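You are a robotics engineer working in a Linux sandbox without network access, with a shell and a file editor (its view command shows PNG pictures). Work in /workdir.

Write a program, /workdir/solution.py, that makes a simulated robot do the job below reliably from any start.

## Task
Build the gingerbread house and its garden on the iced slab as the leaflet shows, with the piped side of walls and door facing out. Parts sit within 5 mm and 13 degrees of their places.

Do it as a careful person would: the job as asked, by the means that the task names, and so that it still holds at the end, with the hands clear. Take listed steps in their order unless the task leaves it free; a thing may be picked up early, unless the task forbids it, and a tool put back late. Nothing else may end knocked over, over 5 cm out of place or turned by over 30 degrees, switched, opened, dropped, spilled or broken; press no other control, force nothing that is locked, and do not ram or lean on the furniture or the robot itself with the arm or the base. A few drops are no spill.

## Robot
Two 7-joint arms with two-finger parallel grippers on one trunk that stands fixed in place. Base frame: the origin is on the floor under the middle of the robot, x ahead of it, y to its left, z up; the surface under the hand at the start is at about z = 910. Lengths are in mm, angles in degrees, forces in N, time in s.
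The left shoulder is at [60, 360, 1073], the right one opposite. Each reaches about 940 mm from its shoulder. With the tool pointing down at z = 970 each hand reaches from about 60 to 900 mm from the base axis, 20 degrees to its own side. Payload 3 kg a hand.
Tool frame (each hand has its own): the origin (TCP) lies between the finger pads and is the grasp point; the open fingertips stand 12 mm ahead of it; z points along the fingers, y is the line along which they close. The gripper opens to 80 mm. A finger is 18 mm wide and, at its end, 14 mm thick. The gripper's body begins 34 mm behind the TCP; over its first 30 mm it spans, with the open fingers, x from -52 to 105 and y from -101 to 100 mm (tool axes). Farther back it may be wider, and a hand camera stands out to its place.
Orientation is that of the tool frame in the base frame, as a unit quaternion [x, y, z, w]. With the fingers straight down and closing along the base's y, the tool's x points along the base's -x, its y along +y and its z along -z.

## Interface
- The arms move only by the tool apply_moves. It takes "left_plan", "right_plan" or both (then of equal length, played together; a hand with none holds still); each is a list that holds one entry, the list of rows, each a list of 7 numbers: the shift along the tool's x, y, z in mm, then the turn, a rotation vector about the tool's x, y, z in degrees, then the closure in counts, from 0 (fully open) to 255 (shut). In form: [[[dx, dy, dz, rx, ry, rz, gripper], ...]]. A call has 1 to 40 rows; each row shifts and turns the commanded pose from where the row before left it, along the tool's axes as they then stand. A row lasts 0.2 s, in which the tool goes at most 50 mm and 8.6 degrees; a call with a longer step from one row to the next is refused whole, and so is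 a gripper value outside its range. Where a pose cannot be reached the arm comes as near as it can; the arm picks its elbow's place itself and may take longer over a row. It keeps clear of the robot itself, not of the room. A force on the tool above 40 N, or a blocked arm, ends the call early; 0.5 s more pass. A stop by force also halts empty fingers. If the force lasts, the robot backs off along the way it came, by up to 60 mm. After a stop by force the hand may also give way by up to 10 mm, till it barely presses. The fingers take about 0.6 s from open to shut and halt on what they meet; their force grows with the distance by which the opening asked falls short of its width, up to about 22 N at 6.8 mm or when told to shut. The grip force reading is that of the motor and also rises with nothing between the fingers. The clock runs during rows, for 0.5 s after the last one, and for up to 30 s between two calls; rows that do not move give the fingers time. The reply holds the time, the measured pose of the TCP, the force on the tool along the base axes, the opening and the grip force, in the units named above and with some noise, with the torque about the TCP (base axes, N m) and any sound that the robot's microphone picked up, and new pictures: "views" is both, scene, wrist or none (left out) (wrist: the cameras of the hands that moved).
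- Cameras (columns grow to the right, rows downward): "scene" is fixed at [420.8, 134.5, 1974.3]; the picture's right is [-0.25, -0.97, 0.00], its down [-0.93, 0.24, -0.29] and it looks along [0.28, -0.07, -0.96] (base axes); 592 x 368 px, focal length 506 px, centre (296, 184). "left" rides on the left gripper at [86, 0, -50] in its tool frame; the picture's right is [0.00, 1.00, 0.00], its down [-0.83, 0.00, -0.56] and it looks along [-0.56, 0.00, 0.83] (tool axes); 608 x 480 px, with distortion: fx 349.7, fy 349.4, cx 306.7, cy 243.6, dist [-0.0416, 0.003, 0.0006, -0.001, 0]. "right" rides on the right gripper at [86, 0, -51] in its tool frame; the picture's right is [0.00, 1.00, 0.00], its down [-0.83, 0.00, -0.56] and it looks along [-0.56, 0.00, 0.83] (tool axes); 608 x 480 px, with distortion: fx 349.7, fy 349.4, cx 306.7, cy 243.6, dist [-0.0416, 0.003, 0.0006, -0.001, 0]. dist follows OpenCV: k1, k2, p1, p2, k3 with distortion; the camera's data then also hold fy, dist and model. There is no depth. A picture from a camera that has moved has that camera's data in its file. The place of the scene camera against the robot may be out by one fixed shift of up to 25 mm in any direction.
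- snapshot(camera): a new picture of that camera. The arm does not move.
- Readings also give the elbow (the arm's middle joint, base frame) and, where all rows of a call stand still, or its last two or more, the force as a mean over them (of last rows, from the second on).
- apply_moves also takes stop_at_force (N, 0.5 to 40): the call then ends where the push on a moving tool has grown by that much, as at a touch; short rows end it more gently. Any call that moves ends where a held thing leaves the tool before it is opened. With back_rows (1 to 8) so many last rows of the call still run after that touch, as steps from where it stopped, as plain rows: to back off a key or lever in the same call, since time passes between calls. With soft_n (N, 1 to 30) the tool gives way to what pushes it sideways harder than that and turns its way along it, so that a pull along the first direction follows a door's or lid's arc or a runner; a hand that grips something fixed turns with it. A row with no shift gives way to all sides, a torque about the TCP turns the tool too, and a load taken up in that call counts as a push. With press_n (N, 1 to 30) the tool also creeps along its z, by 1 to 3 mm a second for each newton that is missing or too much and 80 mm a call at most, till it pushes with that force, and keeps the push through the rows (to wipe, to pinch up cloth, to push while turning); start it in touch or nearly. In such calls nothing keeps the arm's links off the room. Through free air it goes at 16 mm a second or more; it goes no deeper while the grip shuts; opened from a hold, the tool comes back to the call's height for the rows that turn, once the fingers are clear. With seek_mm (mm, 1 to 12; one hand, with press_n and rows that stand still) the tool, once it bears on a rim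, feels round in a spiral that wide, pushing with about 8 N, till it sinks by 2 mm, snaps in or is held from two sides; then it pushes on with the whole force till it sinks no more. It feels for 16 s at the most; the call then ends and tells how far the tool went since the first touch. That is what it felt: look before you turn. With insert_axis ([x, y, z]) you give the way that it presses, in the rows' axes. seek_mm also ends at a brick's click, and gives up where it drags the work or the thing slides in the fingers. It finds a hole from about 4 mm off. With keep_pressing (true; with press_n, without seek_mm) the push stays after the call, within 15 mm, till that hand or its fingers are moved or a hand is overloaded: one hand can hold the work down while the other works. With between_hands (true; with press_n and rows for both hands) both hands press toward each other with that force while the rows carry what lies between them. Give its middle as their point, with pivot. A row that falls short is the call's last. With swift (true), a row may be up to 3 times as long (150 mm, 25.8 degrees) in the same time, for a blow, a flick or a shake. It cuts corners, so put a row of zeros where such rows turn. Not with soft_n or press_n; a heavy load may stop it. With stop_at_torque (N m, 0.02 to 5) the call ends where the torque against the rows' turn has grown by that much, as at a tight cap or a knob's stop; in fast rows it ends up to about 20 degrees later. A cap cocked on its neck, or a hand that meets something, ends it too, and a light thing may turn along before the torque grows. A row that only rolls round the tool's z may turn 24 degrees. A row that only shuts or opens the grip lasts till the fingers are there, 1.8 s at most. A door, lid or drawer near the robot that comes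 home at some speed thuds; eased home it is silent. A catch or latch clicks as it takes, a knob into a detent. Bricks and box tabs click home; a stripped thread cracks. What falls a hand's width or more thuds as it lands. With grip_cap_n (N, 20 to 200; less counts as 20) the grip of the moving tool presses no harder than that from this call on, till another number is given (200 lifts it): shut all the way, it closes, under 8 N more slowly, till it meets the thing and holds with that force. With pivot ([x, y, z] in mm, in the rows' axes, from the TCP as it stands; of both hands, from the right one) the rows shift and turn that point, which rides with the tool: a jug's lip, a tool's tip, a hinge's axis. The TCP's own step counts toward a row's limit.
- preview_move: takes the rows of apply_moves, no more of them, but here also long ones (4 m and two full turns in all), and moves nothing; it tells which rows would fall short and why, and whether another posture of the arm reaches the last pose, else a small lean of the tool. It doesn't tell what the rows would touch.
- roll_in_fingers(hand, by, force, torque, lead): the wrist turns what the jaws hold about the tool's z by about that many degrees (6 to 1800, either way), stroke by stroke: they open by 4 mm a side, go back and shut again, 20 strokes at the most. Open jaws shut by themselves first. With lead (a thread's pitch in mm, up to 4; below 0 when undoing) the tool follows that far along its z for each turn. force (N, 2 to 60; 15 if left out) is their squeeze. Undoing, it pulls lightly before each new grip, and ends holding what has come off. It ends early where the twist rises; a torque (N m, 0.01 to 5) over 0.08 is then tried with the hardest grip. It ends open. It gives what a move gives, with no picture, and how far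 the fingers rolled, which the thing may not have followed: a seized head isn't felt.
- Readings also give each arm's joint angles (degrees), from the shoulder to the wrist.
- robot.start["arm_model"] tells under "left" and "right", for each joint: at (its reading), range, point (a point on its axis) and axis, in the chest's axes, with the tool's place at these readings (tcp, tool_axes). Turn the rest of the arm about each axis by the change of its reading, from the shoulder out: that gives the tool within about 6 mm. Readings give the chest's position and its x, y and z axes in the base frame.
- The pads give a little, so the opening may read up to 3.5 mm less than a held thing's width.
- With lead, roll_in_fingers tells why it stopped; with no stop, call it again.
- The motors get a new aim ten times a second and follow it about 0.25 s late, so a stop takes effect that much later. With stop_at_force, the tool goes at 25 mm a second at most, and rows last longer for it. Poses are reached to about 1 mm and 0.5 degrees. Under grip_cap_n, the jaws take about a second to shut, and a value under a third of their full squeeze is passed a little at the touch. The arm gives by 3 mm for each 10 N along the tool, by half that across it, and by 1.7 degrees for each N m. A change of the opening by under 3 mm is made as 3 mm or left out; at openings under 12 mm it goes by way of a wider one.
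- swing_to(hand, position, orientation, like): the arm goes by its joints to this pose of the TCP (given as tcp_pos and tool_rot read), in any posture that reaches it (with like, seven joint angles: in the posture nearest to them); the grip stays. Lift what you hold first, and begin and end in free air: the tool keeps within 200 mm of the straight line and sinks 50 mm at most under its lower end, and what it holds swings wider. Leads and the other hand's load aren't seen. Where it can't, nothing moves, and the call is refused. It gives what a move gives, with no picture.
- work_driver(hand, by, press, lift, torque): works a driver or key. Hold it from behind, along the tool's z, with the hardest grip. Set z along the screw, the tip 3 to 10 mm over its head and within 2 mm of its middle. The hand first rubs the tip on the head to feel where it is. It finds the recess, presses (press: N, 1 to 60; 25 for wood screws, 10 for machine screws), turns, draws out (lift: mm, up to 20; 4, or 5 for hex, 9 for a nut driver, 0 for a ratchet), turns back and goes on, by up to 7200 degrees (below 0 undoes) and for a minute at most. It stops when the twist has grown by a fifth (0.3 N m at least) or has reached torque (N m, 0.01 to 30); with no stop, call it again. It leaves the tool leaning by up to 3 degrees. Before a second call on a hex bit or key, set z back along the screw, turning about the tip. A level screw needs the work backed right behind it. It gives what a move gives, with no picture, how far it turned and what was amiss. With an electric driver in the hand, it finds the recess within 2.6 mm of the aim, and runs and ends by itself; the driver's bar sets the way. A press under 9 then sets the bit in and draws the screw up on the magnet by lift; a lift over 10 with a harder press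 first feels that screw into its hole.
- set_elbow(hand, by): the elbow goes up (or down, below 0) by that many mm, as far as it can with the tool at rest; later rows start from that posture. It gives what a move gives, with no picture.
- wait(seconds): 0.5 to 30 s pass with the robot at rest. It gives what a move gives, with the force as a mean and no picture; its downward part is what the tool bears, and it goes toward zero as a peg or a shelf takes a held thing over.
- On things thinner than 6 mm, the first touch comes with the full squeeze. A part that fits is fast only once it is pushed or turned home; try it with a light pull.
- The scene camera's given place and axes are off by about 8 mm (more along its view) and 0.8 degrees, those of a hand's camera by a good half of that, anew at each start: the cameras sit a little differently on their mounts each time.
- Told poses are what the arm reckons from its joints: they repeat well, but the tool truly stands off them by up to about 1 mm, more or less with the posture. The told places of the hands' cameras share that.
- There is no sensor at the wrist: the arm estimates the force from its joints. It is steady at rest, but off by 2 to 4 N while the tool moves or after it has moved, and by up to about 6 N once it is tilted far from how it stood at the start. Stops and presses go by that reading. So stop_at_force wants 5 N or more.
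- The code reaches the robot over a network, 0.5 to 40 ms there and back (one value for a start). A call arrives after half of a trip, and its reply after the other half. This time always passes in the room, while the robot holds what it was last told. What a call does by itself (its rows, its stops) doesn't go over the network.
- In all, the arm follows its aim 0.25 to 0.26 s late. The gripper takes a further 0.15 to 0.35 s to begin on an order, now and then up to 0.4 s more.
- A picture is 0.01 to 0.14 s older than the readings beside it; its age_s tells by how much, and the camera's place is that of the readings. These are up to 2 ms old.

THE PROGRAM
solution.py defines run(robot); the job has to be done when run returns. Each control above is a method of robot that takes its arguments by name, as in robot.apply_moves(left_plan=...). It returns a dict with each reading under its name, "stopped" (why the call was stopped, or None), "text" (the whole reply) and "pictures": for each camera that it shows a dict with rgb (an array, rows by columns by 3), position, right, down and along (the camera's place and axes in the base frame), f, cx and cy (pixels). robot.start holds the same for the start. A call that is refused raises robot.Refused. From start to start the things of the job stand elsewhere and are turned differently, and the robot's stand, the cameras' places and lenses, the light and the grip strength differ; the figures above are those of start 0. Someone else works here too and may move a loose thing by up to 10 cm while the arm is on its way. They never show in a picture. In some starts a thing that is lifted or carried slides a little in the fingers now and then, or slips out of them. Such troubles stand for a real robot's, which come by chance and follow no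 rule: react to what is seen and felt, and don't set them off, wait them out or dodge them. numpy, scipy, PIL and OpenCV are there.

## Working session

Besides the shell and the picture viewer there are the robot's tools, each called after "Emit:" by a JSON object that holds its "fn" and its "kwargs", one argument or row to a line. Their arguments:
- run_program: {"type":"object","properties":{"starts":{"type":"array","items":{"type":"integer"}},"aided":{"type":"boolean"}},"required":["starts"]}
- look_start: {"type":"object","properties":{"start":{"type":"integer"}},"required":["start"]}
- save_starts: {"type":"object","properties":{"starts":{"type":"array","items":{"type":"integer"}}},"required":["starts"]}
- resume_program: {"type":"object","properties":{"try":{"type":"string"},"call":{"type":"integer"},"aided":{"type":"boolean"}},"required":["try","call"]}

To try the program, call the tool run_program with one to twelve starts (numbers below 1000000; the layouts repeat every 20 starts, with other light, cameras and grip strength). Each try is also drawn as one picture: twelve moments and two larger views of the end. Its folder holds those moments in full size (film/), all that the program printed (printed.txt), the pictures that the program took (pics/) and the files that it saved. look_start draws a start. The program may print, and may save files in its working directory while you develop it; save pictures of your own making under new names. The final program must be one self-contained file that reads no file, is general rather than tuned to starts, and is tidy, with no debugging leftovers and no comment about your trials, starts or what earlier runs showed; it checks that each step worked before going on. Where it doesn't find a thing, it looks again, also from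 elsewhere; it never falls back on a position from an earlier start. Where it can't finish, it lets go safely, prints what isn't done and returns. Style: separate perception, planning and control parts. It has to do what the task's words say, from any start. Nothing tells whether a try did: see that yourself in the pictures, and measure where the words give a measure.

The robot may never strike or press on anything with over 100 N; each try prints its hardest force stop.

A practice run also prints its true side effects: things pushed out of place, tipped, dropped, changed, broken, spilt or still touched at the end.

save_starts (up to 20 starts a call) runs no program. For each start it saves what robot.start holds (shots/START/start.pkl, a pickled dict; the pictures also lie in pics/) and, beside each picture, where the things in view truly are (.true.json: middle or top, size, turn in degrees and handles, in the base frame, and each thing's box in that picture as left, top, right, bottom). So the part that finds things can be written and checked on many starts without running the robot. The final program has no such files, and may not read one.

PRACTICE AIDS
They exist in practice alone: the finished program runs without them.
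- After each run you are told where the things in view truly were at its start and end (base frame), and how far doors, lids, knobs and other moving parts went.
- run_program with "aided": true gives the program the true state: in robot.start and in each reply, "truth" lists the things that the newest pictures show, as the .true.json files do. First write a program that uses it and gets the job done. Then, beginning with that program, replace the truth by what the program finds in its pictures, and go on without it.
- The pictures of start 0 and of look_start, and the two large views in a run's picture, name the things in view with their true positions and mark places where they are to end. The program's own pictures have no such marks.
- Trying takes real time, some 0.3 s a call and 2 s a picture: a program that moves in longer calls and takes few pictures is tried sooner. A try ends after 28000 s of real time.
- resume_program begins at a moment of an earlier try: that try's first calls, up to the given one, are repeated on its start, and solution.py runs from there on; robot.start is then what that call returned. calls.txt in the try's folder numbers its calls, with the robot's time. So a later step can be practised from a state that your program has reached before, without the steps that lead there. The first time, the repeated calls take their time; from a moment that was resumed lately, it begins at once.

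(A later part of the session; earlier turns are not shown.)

View /workdir/pics/a.png

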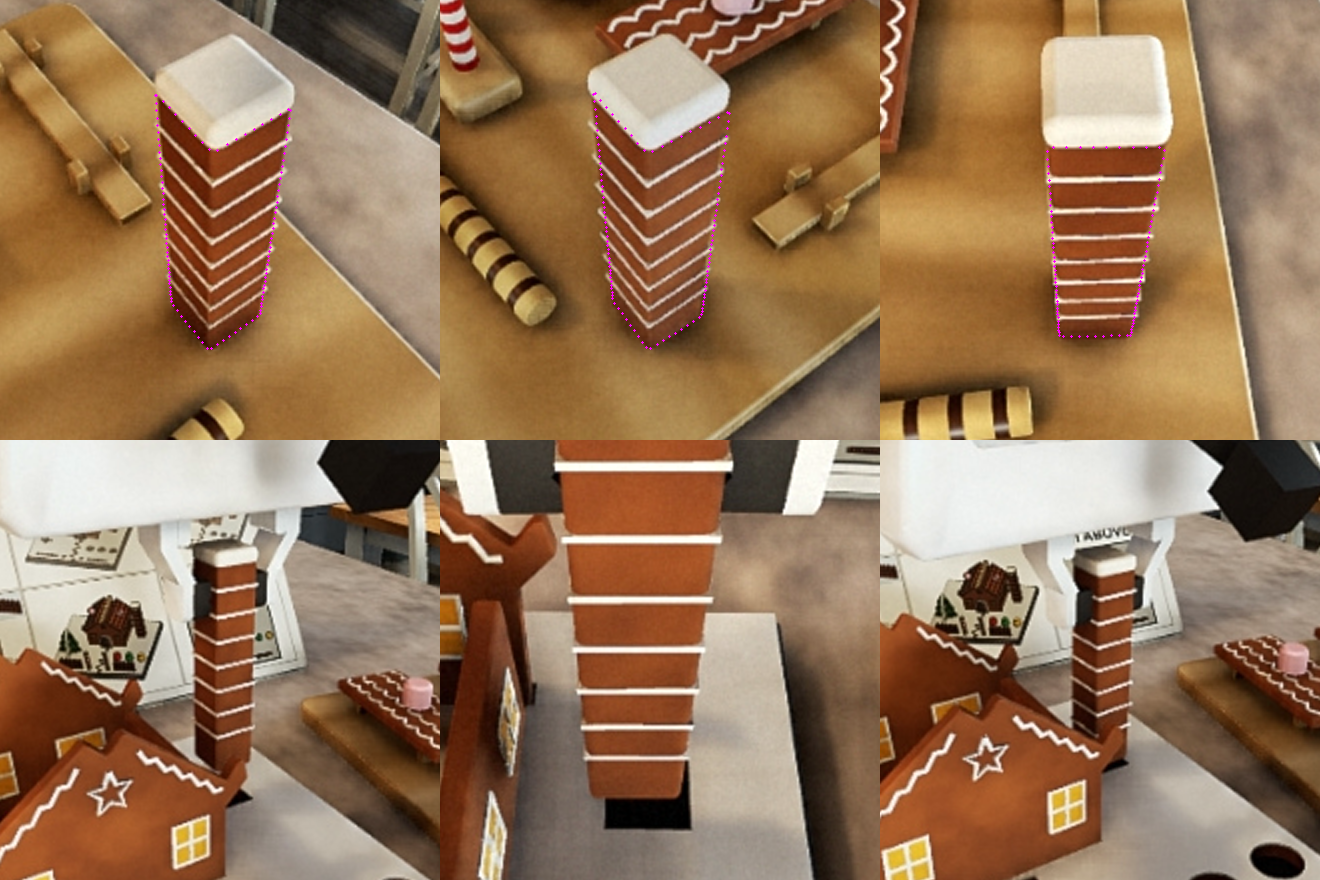

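```bash
cd /workdir; ls; wc -l src/*.py; cat src/a_geometry.py src/b_kit.py
```

```text
pics
runs
shots
solution.py
src
start0
w
  213 src/a_geometry.py
  235 src/b_kit.py
  331 src/c_vision.py
  347 src/d_planning.py
  169 src/e_control.py
  242 src/f_finding.py
  234 src/g_job.py
 1771 total
"""Builds the gingerbread house and its garden on the iced slab, in the leaflet's order.

Both hand cameras are first calibrated on the slab's pattern of slots. The slab is drawn within
easy reach of both arms, every part is found, carried over its place, measured there by both
cameras, set in and checked, and at the end the slab is pushed back to where it stood.

Lengths are in mm, angles in degrees, and a pose is a 4 x 4 matrix in the base frame.
"""
import functools
import itertools
from dataclasses import dataclass

import cv2
import numpy as np
from scipy.spatial import ConvexHull
from scipy.spatial.transform import Rotation

# --------------------------------------------------------------------------------------------
# Geometry
# --------------------------------------------------------------------------------------------

UP = np.array([0.0, 0.0, 1.0])


def shift(x=0.0, y=0.0, z=0.0):
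    pose = np.eye(4)
    pose[:3, 3] = x, y, z
    return pose


def twist(step):
    """The pose for a shift followed by a rotation vector, given as six numbers."""
    pose = shift(*step[:3])
    pose[:3, :3] = cv2.Rodrigues(np.radians(step[3:]))[0]
    return pose


def untwist(pose):
    return np.r_[pose[:3, 3], Rotation.from_matrix(pose[:3, :3]).as_rotvec(degrees=True)]


def turn(x=0.0, y=0.0, z=0.0):
    return twist([0.0, 0.0, 0.0, x, y, z])


def inverse(pose):
    back = np.eye(4)
    back[:3, :3] = pose[:3, :3].T
    back[:3, 3] = -pose[:3, 3] @ pose[:3, :3]
    return back


def apply(pose, points):
    """Points moved by a pose, or by each pose of a stack."""
    origin = pose[:3, 3] if pose.ndim == 2 else pose[:, None, :3, 3]
    return np.asarray(points, float) @ np.swapaxes(pose[..., :3, :3], -1, -2) + origin


def placed_at(point, pose):
    """The orientation of a pose at another point."""
    moved = pose.copy()
    moved[:3, 3] = point
    return moved


def about(point, pose):
    """A turn carried out about a point."""
    return shift(*point) @ pose @ shift(*-np.asarray(point))


def dot(a, b):
    return (a * b).sum(-1, keepdims=True)


def unit(vector):
    return vector / np.maximum(np.linalg.norm(vector, axis=-1, keepdims=True), 1e-9)


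def angle_between(a, b):
    return np.degrees(np.arccos(np.clip(dot(unit(a), unit(b))[..., 0], -1, 1)))


def heading(vector):
    return np.degrees(np.arctan2(vector[1], vector[0]))


def aligning(a, b):
    """The least turn that takes the direction a to b."""
    return turn(*(unit(np.cross(a, b)) * angle_between(a, b)))


def box(x, y, z):
    return np.array(list(itertools.product(x, y, z)), float)


def plate(outline, thickness=7.0):
    """A convex outline in (y, z), thickened along x."""
    return np.array([(x, y, z) for x in (-thickness / 2, thickness / 2) for y, z in outline], float)


def lathe(profile, sides=16):
    """A convex profile in (radius, z), turned about z."""
    angles = np.arange(sides) * 2 * np.pi / sides
    return np.array([(r * np.cos(a), r * np.sin(a), z) for r, z in profile for a in angles])


def mirrored(pieces):
    """Coloured pieces together with their mirror images in y."""
    return pieces + [(colour, corners * [1, -1, 1]) for colour, corners in pieces]


class Shape:
    """A rigid shape made of convex pieces, each given as (colour, corner points).

    Its edges may be rounded by a bevel.
    """

    def __init__(self, pieces, bevel=0.0):
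        self.pieces, self.bevel = pieces, bevel
        self.colours = np.array([colour for colour, _ in pieces])
        self.hulls = [ConvexHull(corners) for _, corners in pieces]
        planes = [np.unique(hull.equations.round(5), axis=0) for hull in self.hulls]
        self.planes = np.array([np.resize(p, (max(map(len, planes)), 4)) for p in planes])
        self.piece_middles = np.array([corners.mean(0) for _, corners in pieces])
        self.piece_radii = np.array([np.linalg.norm(c - c.mean(0), axis=1).max() for _, c in pieces])
        self.bounds = np.array([(corners.min(0), corners.max(0)) for _, corners in pieces])
        self.corners = np.vstack([corners for _, corners in pieces])
        self.middle = (self.corners.min(0) + self.corners.max(0)) / 2
        self.radius = np.linalg.norm(self.corners - self.middle, axis=1).max()

    def distance(self, points):
        """A lower bound of each point's distance from the shape, negative inside it."""
        heights = points @ self.planes[..., :3].reshape(-1, 3).T + self.planes[..., 3].ravel()
        return heights.reshape(len(points), *self.planes.shape[:2]).max(2).min(1)

    def edges(self):
        """Points along the exposed edges, their directions, both faces' normals and their colours."""
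        rows = []
        for colour, hull in zip(self.colours, self.hulls):
            for face, others in enumerate(hull.neighbors):
                for corner, other in enumerate(others):
                    normals = hull.equations[[face, other], :3]
                    if other < face or normals[0] @ normals[1] > 0.9999:
                        continue
                    a, b = hull.points[np.delete(hull.simplices[face], corner)]
                    count = round(np.linalg.norm(b - a) / 2.5)
                    rows += [(a + (b - a) * (k + 0.5) / count, unit(b - a), normals, colour) for k in range(count)]
        columns = [np.array(column) for column in zip(*rows)]
        exposed = self.distance(columns[0]) > -0.01
        return [column[exposed] for column in columns]

    def cloud(self):
        """Points that cover the surface, for clearance checks."""
        spacing = 3.0 if self.radius < 100 else 7.0
        points = []
        for hull in self.hulls:
            for a, b, c in hull.points[hull.simplices]:
                count = int(max(np.linalg.norm([b - a, c - a, c - b], axis=1)) / spacing) + 1
                u, v = np.triu_indices(count + 1)
                points.append(a + (u[:, None] * (b - a) + (count - v)[:, None] * (c - a)) / count)
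        points = np.vstack(points)
        points = points[np.unique(np.round(points / spacing), axis=0, return_index=True)[1]]
        return np.vstack([self.corners, points[self.distance(points) > -0.5]])

    def hit(self, origin, rays):
        """Where unit rays from one origin first enter the shape: distance and piece."""
        towards = self.piece_middles - origin
        along = rays @ towards.T
        ray, piece = np.nonzero((towards ** 2).sum(1) - along ** 2 < self.piece_radii ** 2)
        planes = self.planes[piece]
        slope = np.einsum("nmk,nk->nm", planes[..., :3], rays[ray]) + 1e-12
        cross = -(planes[..., :3] @ origin + planes[..., 3]) / slope
        enter = np.where(slope < 0, cross, -np.inf).max(1)
        met = (enter > 25) & (enter < np.where(slope > 0, cross, np.inf).min(1))
        depth = np.full(along.shape, np.inf)
        depth[ray[met], piece[met]] = enter[met]
        return depth.min(1), depth.argmin(1)


class Thing:
    """A shape at its believed pose, known by some of its colours. It moves with its carrier."""

    def __init__(self, name, shape, colours=(), pose=None):
        self.name, self.shape, self.colours = name, shape, colours
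        self.carrier, self.local = None, pose

    @property
    def pose(self):
        return self.local if self.carrier is None else self.carrier.pose @ self.local

    @pose.setter
    def pose(self, pose):
        self.local = pose if self.carrier is None else inverse(self.carrier.pose) @ pose

    @property
    def middle(self):
        return apply(self.pose, self.shape.middle)

    @property
    def known(self):
        return self.local is not None

    def put_on(self, carrier):
        pose = self.pose
        self.carrier = carrier
        self.pose = pose

    def forget(self):
        self.carrier = self.local = None


# --------------------------------------------------------------------------------------------
# The kit. A flat part's frame lies in the middle of its foot, with the piped face towards -x.
# The slab's frame lies on the icing, in the middle of the house.
# --------------------------------------------------------------------------------------------

TABLE = 910.0
SLAB_HEIGHT = 18.0
SLOT_DEPTH = 8.0
FINGERTIP = 12.0


def slot(x, y, size_x, size_y):
    return "dark", box((x - size_x / 2, x + size_x / 2), (y - size_y / 2, y + size_y / 2), (-1, 0))


def spot(x, y, radius):
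    return "dark", lathe([(radius, -1), (radius, 0)], 16 if radius > 8 else 12) + [x, y, 0]


def window(y, z):
    return "piping", box((-4.1, -3), y, z)


def bead(colour, start, end, width=2.2):
    """A line piped on the face between two points in (y, z)."""
    aside = unit(np.subtract(end, start))[::-1] * [width / 2, -width / 2]
    return colour, plate([start - aside, start + aside, end + aside, end - aside], 1.0) - [3.6, 0, 0]


def on_both_faces(pieces):
    return pieces + [(colour, corners * [-1, 1, 1]) for colour, corners in pieces]


def arch(radius, steps):
    return [(radius * np.cos(a), 34 + radius * np.sin(a)) for a in np.linspace(0, np.pi, steps + 1)]


def tree(colour, top, joint):
    """A tree biscuit: two halves with a slit between them, joined between two heights."""
    tiers = [[(16, 0), (16, 10.6)], [(16, 10.6), (29.2, 12.2), (29, 13.8), (17.1, 35)],
             [(17.1, 35), (23.1, 35.7), (22.6, 37.3), (12.1, 55.6)], [(12.1, 55.6), (16.4, 56.4), (16.3, 58), top]]
    halves = [(colour, plate(tier + [(4.25, tier[0][1]), (4.25, tier[-1][1])])) for tier in tiers]
    dashes = [bead("red", (7, 20.3), (23, 17.3)), bead("red", (7, 41.3), (18.3, 38.7)),
              bead("red", (6.8, 61.3), (12, 58.7))]
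    return Shape(mirrored(halves + on_both_faces(dashes)) + [(colour, box((-3.5, 3.5), (-4.3, 4.3), joint))], 0.8)


def banded(colour, radius, length, band_colour, bands, width):
    """A rod along z with coloured bands round it."""
    rings = [(band_colour, lathe([(radius + 0.1, z - width / 2), (radius + 0.1, z + width / 2)], 12)) for z in bands]
    return Shape([(colour, lathe([(radius, 0), (radius, length)], 12))] + rings)


SLAB = Shape(
    [("white", box((-164.5, 79.5), (-130, 130), (-SLAB_HEIGHT, -0.02))),
     *[("black", box(x, y, (-SLAB_HEIGHT, -2))) for x, y in (
         ((-166.5, -164), (-132, 132)), ((79, 81.5), (-132, 132)), ((-164, 79), (-132, -129)), ((-164, 79), (129, 132)))],
     slot(42, 0, 8.5, 105.5), slot(-42, 0, 8.5, 105.5), slot(-53.5, 0, 8.5, 33.5), slot(10, -86, 23.5, 23.5),
     slot(-80, 94, 8.5, 33.5), slot(-80, 94, 33.5, 8.5)]
    + mirrored([slot(0, 46, 84, 8.5), slot(-149, 74, 8.5, 61.5), spot(-149, 26, 5.75)])
    + [spot(-97, y, 11.9) for y in (-40, -75, -110)]
    + [spot(-67 - 15 * k, 4 if k % 2 else -4, 5.95) for k in range(7)])
GABLE = Shape(mirrored([
    ("brown", plate([(0, 0), (52, 0), (52, 58.3), (7.2, 93), (0, 85.6)])),
    ("brown", plate([(52, 46.3), (63, 56.7), (59, 65.4), (57.6, 65.7), (52, 58.3)])),
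    window((25.4, 43), (23.4, 45))]), 0.9)
STAR = box((-4,), range(-6, 7, 2), range(60, 73, 2))
SIDE_WALL = Shape([("brown", box((-3.5, 3.5), (-37.3, 37.3), (0, 56)))]
                  + mirrored([window((7.3, 27), (21.3, 43))]), 0.9)
DOOR = Shape([("brown", plate([(16, 0), (-16, 0)] + arch(16, 8)))]
             + [bead("piping", *ends) for ends in itertools.pairwise([(12.2, 9), *arch(12.2, 6), (-12.2, 9)])], 0.9)
FENCE = Shape([("brown", box((-3.5, 3.5), (-30, 30), (0, 30)))]
              + [("brown", plate([(y - 6, 30), (y + 6, 30), (y, 38)])) for y in range(-24, 25, 12)]
              + on_both_faces([bead("piping", (y, 10.5), (y, 32)) for y in range(-24, 25, 12)]
                              + [bead("piping", (-27, 20), (27, 20))]), 0.5)
GREEN_TREE = tree("green", (7.5, 69), (0, 36.5))
WHITE_TREE = tree("white", (4.3, 78), (37.5, 78))
CHIMNEY = Shape([("brown", box((-11, 11), (-11, 11), (0, 102))), ("white", box((-11, 11), (-11, 11), (102, 110)))], 0.9)
ROOF = Shape([("brown", box((-55, 55), (-25, 25), (0, 7))), ("pink", lathe([(8.8, 6), (8.8, 22), (7, 24)]))], 0.9)
STICK = banded("white", 5, 62, "red", np.arange(6) * 10 + 6, 5)
WAFER = banded("wood", 6.5, 112, "chocolate", np.arange(9) * 12 + 8, 3.6)
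GUMDROPS = {colour: Shape([(colour, lathe([(10.5, 0), (10.5, 12), (7.5, 20.5)]))])
            for colour in ("red", "green", "yellow")}

RACK = Shape([("wood", box((-256, 30), (-192, 73), (-12, 0))), ("wood", box((-252, 26), (-188, 69), (0, 8)))])
BOARD = Shape([("wood", box((-113, 177), (-44, 225), (-12, 0))), ("wood", box((-15, 15), (110, 203), (0, 14))),
               ("wood", box((48, 168), (-7, 7), (0, 4.5)))]
              + mirrored([("wood", box((x - 4, x + 4), (7, 12.5), (0, 14))) for x in (72, 144)]))
BACKDROP = Shape([("white", np.vstack([box((110, 500), (-290, 290), (-SLAB_HEIGHT,)),
                                       box((270, 500), (-290, 290), (230,))]))])


@functools.lru_cache(maxsize=None)
def hand_shape(gap):
    """The gripper, its camera and the wrist in the tool frame, at a given opening."""
    y = gap / 2
    fingers = mirrored([
        ("hand", box((-9, 9), (y, y + 14), (-6, 12))),
        ("hand", np.vstack([box((-9, 9), (y, y + 14), (-6,)), box((-10.5, 10.5), (y + 8, y + 26), (-24, -36))]))])
    camera = [(x, y, z) for x, z in ((70, -70), (82, -87), (107, -70), (95, -52)) for y in (-19, 19)]
    return Shape(fingers + [("hand", corners) for corners in (
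        np.vstack([box((-18, 18), (-98, 98), (-34,)), box((-23, 23), (-102, 102), (-45, -110))]),
        box((-52, -20), (-19, 19), (-46, -88)),
        np.array(camera, float),
        np.vstack([box((20,), (-7, 7), (-92, -104)), box((80,), (-7, 7), (-70, -82))]),
        lathe([(48, -100), (48, -260)], 8))])


@dataclass(frozen=True, eq=False)
class Grip:
    """A way to hold a part: the tool's pose in the part's frame."""
    pose: np.ndarray
    width: float
    cost: float


@dataclass(frozen=True, eq=False)
class Kind:
    """What is known of a sort of part: its looks, its symmetries, how it is held and how it may lie."""
    shape: Shape
    colours: tuple
    symmetries: np.ndarray
    grips: list
    rests: list

    @property
    def round(self):
        return len(self.symmetries) > 12

    @property
    def two_faced(self):
        """Whether it looks alike from opposite sides, however it lies."""
        return len(self.symmetries) in (2, 48)


def pinches(closing, width, points, tilts, backs=(0,), cost=0.0, towards=-UP):
    """Grips at points, coming from a direction tilted about the closing line, the TCP a little back."""
    grips = []
    for (rank, point), tilt, back, flip in itertools.product(enumerate(points), tilts, backs, (1, -1)):
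        y, z = flip * np.asarray(closing, float), apply(turn(*np.multiply(closing, tilt)), towards)
        pose = shift(*(point - back * z))
        pose[:3, :3] = np.c_[np.cross(y, z), y, z]
        grips.append(Grip(pose, width, cost + 0.3 * rank + (tilt / 35) ** 2 + back / 5))
    return grips


def spins(count):
    return np.array([turn(z=360 * k / count) for k in range(count)])


def rod_symmetries(length):
    return np.concatenate([spins(24), spins(24) @ about((0, 0, length / 2), turn(y=180))])


def by_faces(points):
    return pinches((1, 0, 0), 7, points, range(-45, 46, 15))


def by_edges(width, points):
    return pinches((0, 1, 0), width, points, (-15, 15, *range(-60, 61, 10)), cost=1.0)


FLAT_RESTS = [turn(), turn(y=90), turn(y=-90)]
GABLES = Kind(GABLE, ("brown", "piping"), spins(1), by_faces([(0, 0, 72), (0, 0, 78)]), FLAT_RESTS)
SIDE_WALLS = Kind(SIDE_WALL, ("brown", "piping"), spins(1), by_faces([(0, 0, 43), (0, 0, 48)]), FLAT_RESTS)
DOORS = Kind(DOOR, ("brown", "piping"), spins(1),
             by_edges(32, [(x, 0, z) for x in (-2, -4, -6, -7.5) for z in (27, 31)]), FLAT_RESTS)
FENCES = Kind(FENCE, ("brown", "piping"), spins(2),
              by_faces([(0, 0, 27)]) + by_edges(60, [(0, 0, 24), (0, 0, 28)]), FLAT_RESTS[:2])
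GREEN_TREES = Kind(GREEN_TREE, ("green", "red"), spins(2), by_faces([(0, 0, 54), (0, 0, 60)]), FLAT_RESTS[:2])
WHITE_TREES = Kind(WHITE_TREE, ("white", "red"), spins(2), by_faces([(0, 16, 54), (0, 16, 59), (0, 0, 68)]),
                   FLAT_RESTS[:2])
CHIMNEYS = Kind(CHIMNEY, ("brown",), spins(4), pinches((0, 1, 0), 22, [(0, 0, 92), (0, 0, 100)], range(0, 61, 15)),
                [turn(), turn(y=90)])
ROOFS = Kind(ROOF, ("brown", "pink"), spins(2),
             [grip for spin in spins(12)[:6] for grip in
              pinches(spin[:3, 1], 17.6, [(0, 0, 17)], (0, -15, 15, -28, 28, -38, 38, -48, 48), backs=(4, 7, 9.5))], [turn()])
STICKS = Kind(STICK, ("red",), rod_symmetries(62), pinches((0, 1, 0), 10, [(0, 0, 49), (0, 0, 55)], range(0, 61, 15)),
              [turn(), turn(y=90)])
WAFERS = Kind(WAFER, ("chocolate", "wood"), rod_symmetries(112),
              pinches((0, 1, 0), 13, [(0, 0, z) for z in (56, 44, 68, 32, 80)], range(0, 46, 15), backs=(7.5, 9),
                      towards=(1, 0, 0)), [turn(y=90)])
GUMDROP_KINDS = {colour: Kind(shape, (colour,), spins(24),
                              pinches((0, 1, 0), 21, [(0, 0, 9)], range(0, 81, 10), backs=(7, 9)),
                              [turn(), turn(y=90), turn(y=180)]) for colour, shape in GUMDROPS.items()}


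class Part(Thing):
    """A part of the kit: where the kit holds it, where it belongs on the slab and how it gets there.

    On its way in it is lined up at each of the stages, given as offsets from its seat.
    """

    def __init__(self, name, kind, tray, home, seat, stages=((0, 0, SLOT_DEPTH + 3),)):
        super().__init__(name, kind.shape, kind.colours)
        self.kind, self.tray, self.home = kind, tray, home
        self.seat, self.stages = shift(z=-SLOT_DEPTH) @ seat, np.array(stages, float)


class World:
    """Everything on the table, with the parts in the order of the leaflet's steps."""

    def __init__(self):
        self.slab = Thing("slab", SLAB, ("dark",))
        self.backdrop = Thing("leaflet", BACKDROP)
        self.rack = rack = Thing("rack", RACK, ("wood",))
        self.board = board = Thing("board", BOARD, ("wood",))
        between_gables, over_tree = ((0, 0, 70), (0, 0, 11)), ((0, 0, 73), (0, 0, 11))
        self.parts = [
            Part("plain gable", GABLES, rack, shift(), shift(42) @ turn(z=180)),
            Part("star gable", GABLES, rack, shift(-45), shift(-42)),
            Part("left side wall", SIDE_WALLS, rack, shift(-90), shift(0, 46) @ turn(z=-90), between_gables),
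            Part("right side wall", SIDE_WALLS, rack, shift(-135), shift(0, -46) @ turn(z=90), between_gables),
            Part("chimney", CHIMNEYS, board, shift(), shift(10, -86)),
            Part("door", DOORS, rack, shift(-150, -135), shift(-53.5), ((-10, 0, 13), (0, 0, 11))),
            Part("right roof panel", ROOFS, board, shift(108, 90, 10), shift(0, -32.2, 73.6) @ turn(x=37.6), ((0, 0, 14),)),
            Part("left roof panel", ROOFS, board, shift(108, 175, 10), shift(0, 32.2, 73.6) @ turn(x=-37.6), ((0, 0, 14),)),
            Part("wafer roll", WAFERS, board, None, shift(-56, 0, 94.8) @ turn(y=90), ((0, 0, 14),)),
            Part("green tree", GREEN_TREES, rack, shift(0, -135), shift(-80, 94)),
            Part("white tree", WHITE_TREES, rack, shift(-75, -135), shift(-80, 94) @ turn(z=90), over_tree),
            *[Part(f"{colour} gumdrop", GUMDROP_KINDS[colour], board, None, shift(-97, y))
              for colour, y in (("red", -40), ("green", -75), ("yellow", -110))],
            Part("right fence", FENCES, rack, shift(-225), shift(-149, -74)),
            Part("left fence", FENCES, rack, shift(-180), shift(-149, 74)),
            Part("left stick", STICKS, board, shift(0, 180), shift(-149, 26)),
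            Part("right stick", STICKS, board, shift(0, 130), shift(-149, -26))]

    def scene(self, *left_out):
        things = [self.slab, self.rack, self.board, *self.parts]
        return [thing for thing in things if thing.known and thing not in left_out]

    def load(self, carrier):
        return [part for part in self.parts if part.carrier is carrier]
```

```bash
cd /workdir; cat src/c_vision.py
```

```text
# --------------------------------------------------------------------------------------------
# Perception: pictures, colours, coarse search and edge fitting
# --------------------------------------------------------------------------------------------

CAMERA_IN_TOOL = shift(86.05, 0, -51) @ turn(z=90) @ turn(x=-34.23)
LOOKALIKES = {
    "dark": ("black", "brown", "chocolate", "green", "hand", "red"),
    "chocolate": ("black", "brown", "dark", "hand"),
    "brown": ("black", "chocolate", "dark", "piping", "red"),
    "piping": ("", "black", "dark", "green", "hand", "pink", "white", "wood", "yellow"),
    "white": ("", "hand", "pink", "piping"),
    "wood": ("brown", "chocolate", "green", "yellow"),
    "pink": ("", "red", "white"),
    "red": ("dark",), "green": (), "yellow": ("piping",)}


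def ramp(values, zero_at, one_at):
    return np.clip((values - zero_at) / (one_at - zero_at), 0, 1)


class Offset:
    """An unknown small correction of a pose, with its expected spread in mm and degrees."""

    def __init__(self, spread):
        self.spread = np.maximum(spread, 1e-4)
        self.value = np.zeros(6)


class Camera:
    """What is learnt about a hand camera: how it sits on its mount, and how it shows white."""

    def __init__(self):
        self.mount = Offset([4, 4, 8, 0.5, 0.5, 0.5])
        self.gains = np.ones(3, np.float32)


class Shot:
    """One picture, together with the hands as they stood when it was taken."""

    def __init__(self, picture, camera, hands=()):
        self.rgb, self.camera, self.hands = np.asarray(picture["rgb"], np.float32), camera, list(hands)
        left, _, right = np.linalg.svd(np.array([picture["right"], picture["down"], picture["along"]], float).T)
        self.told = shift(*picture["position"])
        self.told[:3, :3] = left @ right
        self.focal = np.array([picture["f"], picture.get("fy", picture["f"])])
        self.centre = np.array([picture["cx"], picture["cy"]])
        self.distortion = np.asarray(picture.get("dist", np.zeros(5)), float)
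        self.error = Offset([0.35, 0.35, 0.35, 0.03, 0.03, 0.03])
        self.cues = {}

    @property
    def pose(self):
        return self.told @ twist(self.camera.mount.value) @ twist(self.error.value)

    def project(self, points):
        local = apply(inverse(self.pose), points)
        x, y = np.moveaxis(np.clip(local[..., :2] / np.maximum(local[..., 2:], 1), -2, 2), -1, 0)
        k1, k2, p1, p2, k3 = self.distortion
        r2 = x * x + y * y
        gain = 1 + r2 * (k1 + r2 * (k2 + r2 * k3))
        flat = np.stack([x * gain + 2 * p1 * x * y + p2 * (r2 + 2 * x * x),
                         y * gain + p1 * (r2 + 2 * y * y) + 2 * p2 * x * y], -1)
        return flat * self.focal + self.centre

    def shows(self, pixels, border=4):
        return ((pixels > border) & (pixels < np.array(self.rgb.shape[1::-1]) - 1 - border)).all(-1)

    def cue(self, colour):
        """For each pixel, from 0 to 1, how much it looks like the given colour of the kit."""
        if colour not in self.cues:
            self.cues[colour] = colour_cue(cv2.GaussianBlur(self.rgb, (0, 0), 0.6) * self.camera.gains, colour)
        return self.cues[colour]


def colour_cue(rgb, colour):
    red, green, blue = np.moveaxis(np.log(rgb + 12), -1, 0)
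    warmth, yellowness = red - green, green - blue
    grey = rgb.mean(2)
    if colour in ("dark", "chocolate"):
        surround = cv2.morphologyEx(grey, cv2.MORPH_CLOSE, np.ones((61, 61) if colour == "dark" else (15, 15), np.uint8))
        return ramp(grey / (surround + 1), 0.65, 0.35) if colour == "dark" else ramp(grey / (surround + 1), 0.8, 0.5)
    if colour in ("brown", "piping"):
        brown = ramp(warmth - 0.4 * yellowness, 0.18, 0.38) * ramp(warmth - yellowness, 1.0, 0.6)
        return brown if colour == "brown" else 1 - brown
    if colour == "red":
        return ramp(warmth - yellowness, 0.25, 0.65)
    if colour == "green":
        return ramp(-warmth, 0.15, 0.45)
    if colour == "yellow":
        return ramp(yellowness - 1.3 * warmth, 0.45, 0.75) * ramp(-warmth, 0.4, 0.2)
    if colour == "wood":
        return ramp(yellowness - 0.3 * warmth, 0.14, 0.28)
    if colour == "pink":
        return ramp(warmth - yellowness, 0.12, 0.25) * ramp(yellowness, 0.15, 0.0)
    return ramp(np.abs(warmth) + np.abs(yellowness), 0.36, 0.16) * ramp(grey, 50, 90)


def sample(image, pixels):
    pixels = pixels.astype(np.float32)
    return cv2.remap(image, pixels[..., 0], pixels[..., 1], cv2.INTER_LINEAR)


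def cast(things, origin, points):
    """What the lines of sight through points meet first: its distance, its index and its colour."""
    rays = unit(points - origin)
    depth, owner, colour = np.full(len(rays), np.inf), np.full(len(rays), -1), np.full(len(rays), "", "U12")
    for index, thing in enumerate(things):
        pose = thing.pose
        distance, piece = thing.shape.hit(apply(inverse(pose), origin), rays @ pose[:3, :3])
        nearer = distance < depth
        depth[nearer], owner[nearer], colour[nearer] = distance[nearer], index, thing.shape.colours[piece[nearer]]
    return depth, owner, colour


def outline(thing, colour, others, eye, focal=350.0):
    """The points of a thing's edges that part one of its colours from other colours, seen from eye.

    Returns the points in the thing's frame, and for each a step of one pixel out of the colour.
    """
    local, directions, normals, colours = thing.shape.edges
    local_eye = apply(inverse(thing.pose), eye)
    keep = (np.einsum("nfk,nk->nf", normals, local_eye - local).max(1) > 0) & (colours == colour)
    local, normals, sight = local[keep], normals[keep], local[keep] - local_eye
    distance = np.linalg.norm(sight, axis=1)
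    across = unit(np.cross(sight, directions[keep])) * distance[:, None] / focal
    probes = apply(thing.pose, local + np.array([-1.2, -0.1, 0.1, 2.5, -2.5, 1.2])[:, None, None] * across)
    depth, owner, met = (a.reshape(6, -1) for a in cast([thing, *others], eye, probes.reshape(-1, 3)))
    inside = (owner == 0) & (met == colour)
    outside = ~np.isin(met, (colour, *LOOKALIKES[colour])) & ((owner == 0) | (depth > distance - 4))
    forwards = inside[0] & inside[1] & outside[2] & outside[3]
    backwards = inside[5] & inside[2] & outside[1] & outside[4]
    across = across * np.where(forwards, 1, -1)[:, None]
    rounding = unit(across) - normals.sum(1) / (1 + dot(normals[:, 0], normals[:, 1]))
    on_silhouette = np.where(forwards, owner[2], owner[1]) != 0
    local = local + thing.shape.bevel * on_silhouette[:, None] * dot(rounding, unit(across)) * unit(across)
    return local[forwards | backwards], across[forwards | backwards]


def edge_slopes(points, normals, camera, focal, frame):
    """How far edge points move in a picture as they shift along and turn about a frame's axes."""
    seen = apply(inverse(camera), points)
    pull = normals * focal / seen[:, 2:]
    pull = np.c_[pull, -(pull * seen[:, :2]).sum(1) / seen[:, 2]] @ camera[:3, :3].T @ frame[:3, :3]
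    return np.c_[pull, np.radians(np.cross(apply(inverse(frame), points), pull))]


class EdgeMatch:
    """The outline of one of a thing's colours, paired with the edges that a picture shows near it."""

    def __init__(self, thing, colour, others, shot, reach):
        self.thing, self.colour, self.shot = thing, colour, shot
        local, across = outline(thing, colour, [*others, *shot.hands], shot.pose[:3, 3], shot.focal[0])
        pixels = shot.project(apply(thing.pose, local))
        seen = shot.shows(pixels)
        self.expected = int(seen.sum())
        self.local, self.normals, self.targets = np.zeros((0, 3)), np.zeros((0, 2)), np.zeros((0, 2))
        if self.expected:
            local, pixels = local[seen], pixels[seen]
            normals = self.image_normals(local, across[seen], pixels)
            offsets, found = self.find_edges(pixels, normals, reach)
            self.local, self.normals = local[found], normals[found]
            self.targets = (pixels + normals * offsets[:, None])[found]

    def image_normals(self, local, across, pixels):
        sight = local - apply(inverse(self.thing.pose), self.shot.pose[:3, 3])
        along = self.shot.project(apply(self.thing.pose, local + np.cross(unit(sight), across))) - pixels
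        outwards = self.shot.project(apply(self.thing.pose, local + across)) - pixels
        normals = unit(along[:, ::-1] * [1, -1])
        return normals * np.sign((normals * outwards).sum(1))[:, None]

    def find_edges(self, pixels, normals, reach):
        """Along each normal: where the colour ends, first by its cue and then by the light's mix."""
        steps = np.arange(-reach - 2, reach + 2.01, 0.5)
        cue = sample(self.shot.cue(self.colour), pixels[:, None] + steps[:, None] * normals[:, None])
        kernel = np.array([[1, 1, 1, 1, 0, -1, -1, -1, -1]], np.float32) / 4
        drop, steps = cv2.filter2D(cue, -1, kernel)[:, 4:-4], steps[4:-4]
        best = (drop * np.exp(-0.4 * (steps / reach) ** 2)).argmax(1)
        rows = np.arange(len(best))
        fine = steps[best][:, None] + np.arange(-3, 3.01, 0.25)
        light = (sample(self.shot.rgb, pixels[:, None] + fine[..., None] * normals[:, None]) / 255) ** 2
        contrast = unit(light[:, -8:].mean(1) - light[:, :8].mean(1))
        profile = np.einsum("nsk,nk->ns", light, contrast)
        slope = cv2.GaussianBlur(profile[:, 4:] - profile[:, :-4], (7, 1), 1.5)
        peak = slope[:, 2:-2].argmax(1) + 2
        before, top, after = (slope[rows, peak + k] for k in (-1, 0, 1))
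        between = np.clip(0.5 * (before - after) / np.minimum(before - 2 * top + after, -1e-6), -1, 1)
        return fine[rows, peak + 2] + 0.25 * between, drop[rows, best] > 0.35

    def residuals(self):
        return ((self.shot.project(apply(self.thing.pose, self.local)) - self.targets) * self.normals).sum(1)

    @property
    def matched(self):
        return int((np.abs(self.residuals()) < 1.2).sum())

    def slopes(self, frame):
        return edge_slopes(apply(self.thing.pose, self.local), self.normals, self.shot.pose, self.shot.focal, frame)


class Unknown:
    """A thing whose pose is to be fitted, and how it may move along and about a frame's axes."""

    def __init__(self, thing, spread, frame=None):
        self.thing, self.offset = thing, Offset(spread)
        self.frame = shift(*thing.middle) if frame is None else frame
        self.local = inverse(self.frame) @ thing.pose
        self.expected = self.matched = 0

    @property
    def support(self):
        """The share of the expected outline that the pictures bear out."""
        return self.matched / max(self.expected, 12)

    def update(self):
        self.thing.pose = self.frame @ twist(self.offset.value) @ self.local


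def fit(unknowns, shots, scene, reaches=(6, 4, 2.5, 2), calibrate=False):
    """Moves things, and within their own accuracy the cameras, till outlines and pictures agree."""
    offsets = [unknown.offset for unknown in unknowns] + [shot.error for shot in shots]
    offsets += list({shot.camera.mount for shot in shots}) if calibrate else []
    column = {offset: slice(6 * k, 6 * k + 6) for k, offset in enumerate(offsets)}
    stiffness = np.concatenate([offset.spread for offset in offsets]) ** -2.0
    for reach in reaches:
        matches = [(unknown, EdgeMatch(unknown.thing, colour, [t for t in scene if t is not unknown.thing], shot, reach))
                   for unknown in unknowns for colour in unknown.thing.colours for shot in shots]
        for tolerance in (reach / 2, reach / 3, reach / 4, reach / 4):
            normal = np.diag(stiffness)
            gradient = stiffness * np.concatenate([offset.value for offset in offsets])
            for unknown, match in matches:
                residuals = match.residuals()
                slopes = np.zeros((len(residuals), len(stiffness)))
                slopes[:, column[unknown.offset]] = match.slopes(unknown.frame @ shift(*unknown.offset.value[:3]))
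                for offset in (match.shot.error, match.shot.camera.mount):
                    if offset in column:
                        slopes[:, column[offset]] = -match.slopes(match.shot.pose)
                weights = 1 / (tolerance ** 2 + residuals ** 2) / (1 + (residuals / (3 * tolerance)) ** 2)
                normal += slopes.T @ (slopes * weights[:, None])
                gradient += slopes.T @ (residuals * weights)
            step = np.linalg.solve(normal, -gradient)
            for offset in offsets:
                offset.value = offset.value + step[column[offset]]
            for unknown in unknowns:
                unknown.update()
    for unknown in unknowns:
        unknown.matches = [match for owner, match in matches if owner is unknown]
        unknown.expected = sum(match.expected for match in unknown.matches)
        unknown.matched = sum(match.matched for match in unknown.matches)
    return unknowns[0].support


def fill(canvas, pixels, value):
    cv2.fillConvexPoly(canvas, cv2.convexHull(np.int32(np.round(pixels * 8))), value, shift=3)


class Clues:
    """What pictures say for and against each colour, apart from the things that are known."""

    def __init__(self, shots, scene):
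        self.shots, self.scene, self.maps = shots, scene, {}

    def evidence(self, shot, colour):
        """From -1 to 1; zero where a hand is in the way or a known thing explains the colour."""
        if (shot, colour) not in self.maps:
            silent, back = np.zeros(shot.rgb.shape[:2], np.uint8), inverse(shot.pose)
            for thing in [*self.scene, *shot.hands]:
                for piece_colour, corners in thing.shape.pieces:
                    if piece_colour in (colour, "hand", *LOOKALIKES[colour]):
                        points = apply(thing.pose, corners)
                        if apply(back, points)[:, 2].min() > 15:
                            fill(silent, shot.project(points), 1)
            self.maps[shot, colour] = (2 * shot.cue(colour) - 1) * (cv2.dilate(silent, np.ones((7, 7), np.uint8)) == 0)
        return self.maps[shot, colour]


class Floor:
    """A picture's evidence for a colour, laid out on a level plane round a centre."""

    def __init__(self, clues, shot, colour, centre, half_size, cell):
        self.colour, self.centre, self.cell, self.eye = colour, centre, cell, shot.pose[:3, 3]
        self.half = int(half_size / cell)
        steps = np.arange(-self.half, self.half + 1) * cell
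        self.evidence = sample(clues.evidence(shot, colour), shot.project(centre + np.dstack(np.meshgrid(steps, steps, [0]))))

    def cells(self, points):
        """Where points fall on the plane as the camera sees them, in cells from its centre."""
        sight = points - self.eye
        on_plane = self.eye + sight * (self.centre[2] - self.eye[2]) / np.minimum(sight[..., 2:], -1)
        return (on_plane - self.centre)[..., :2] / self.cell

    def agreement(self, shape, pose, rim):
        """How well the patches that a shape shows of this colour fit, for each cell of its middle."""
        middle = self.cells(apply(pose, shape.middle))
        cells, grow = self.cells(apply(pose, shape.corners)) - middle, max(1, round(rim / self.cell))
        half = min(int(np.abs(cells).max()) + grow + 1, self.half)
        inside, whole = np.zeros((2, 2 * half + 1, 2 * half + 1), np.uint8)
        fill(whole, cells + half, 1)
        rows, columns = np.nonzero(whole)
        ground = self.centre + np.c_[columns - half + middle[0], rows - half + middle[1], 0 * rows] * self.cell
        depth, _, colours = cast([Thing("trial", shape, pose=pose)], self.eye, ground)
        inside[rows, columns], whole[rows, columns] = colours == self.colour, np.isfinite(depth)
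        around = cv2.dilate(inside, np.ones((2 * grow + 1,) * 2, np.uint8)) - inside
        if inside.sum() < 0.65 * whole.sum():
            around *= whole
        template = np.float32(inside / max(inside.sum(), 1) - around / max(around.sum(), 1)) / 2
        return cv2.filter2D(self.evidence, -1, template, borderType=cv2.BORDER_CONSTANT)


def sweep(shape, colour, clues, centre, turns, radius, lifts=(0,), cell=1.5, rim=4):
    """Tries a shape at each given orientation, with its middle anywhere near centre.

    Returns (score, pose) for the best place at each orientation, best first. Each picture
    adds up to 1 to the score.
    """
    half_size = radius + 1.5 * shape.radius + 2 * max(np.abs(lifts))
    floors = [Floor(clues, shot, colour, centre, half_size, cell) for shot in clues.shots
              if shot.shows(shot.project(centre), -350 * radius / np.linalg.norm(shot.pose[:3, 3] - centre))]
    steps = np.arange(-radius, radius + cell / 2, cell)
    middles = centre + np.stack(np.meshgrid(steps, steps, lifts), -1).reshape(len(steps), -1, 3)
    lookups = [floor.cells(middles) + floor.half for floor in floors]
    results = []
    for orientation in turns:
        pose = placed_at(centre, orientation) @ shift(*-shape.middle)
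        scores = np.zeros(middles.shape[:2])
        for floor, lookup in zip(floors, lookups):
            scores += sample(floor.agreement(shape, pose, rim), lookup)
        best = np.unravel_index(scores.argmax(), scores.shape)
        results.append((float(scores[best]), shift(*middles[best] - centre) @ pose))
    return sorted(results, key=lambda result: -result[0])
```

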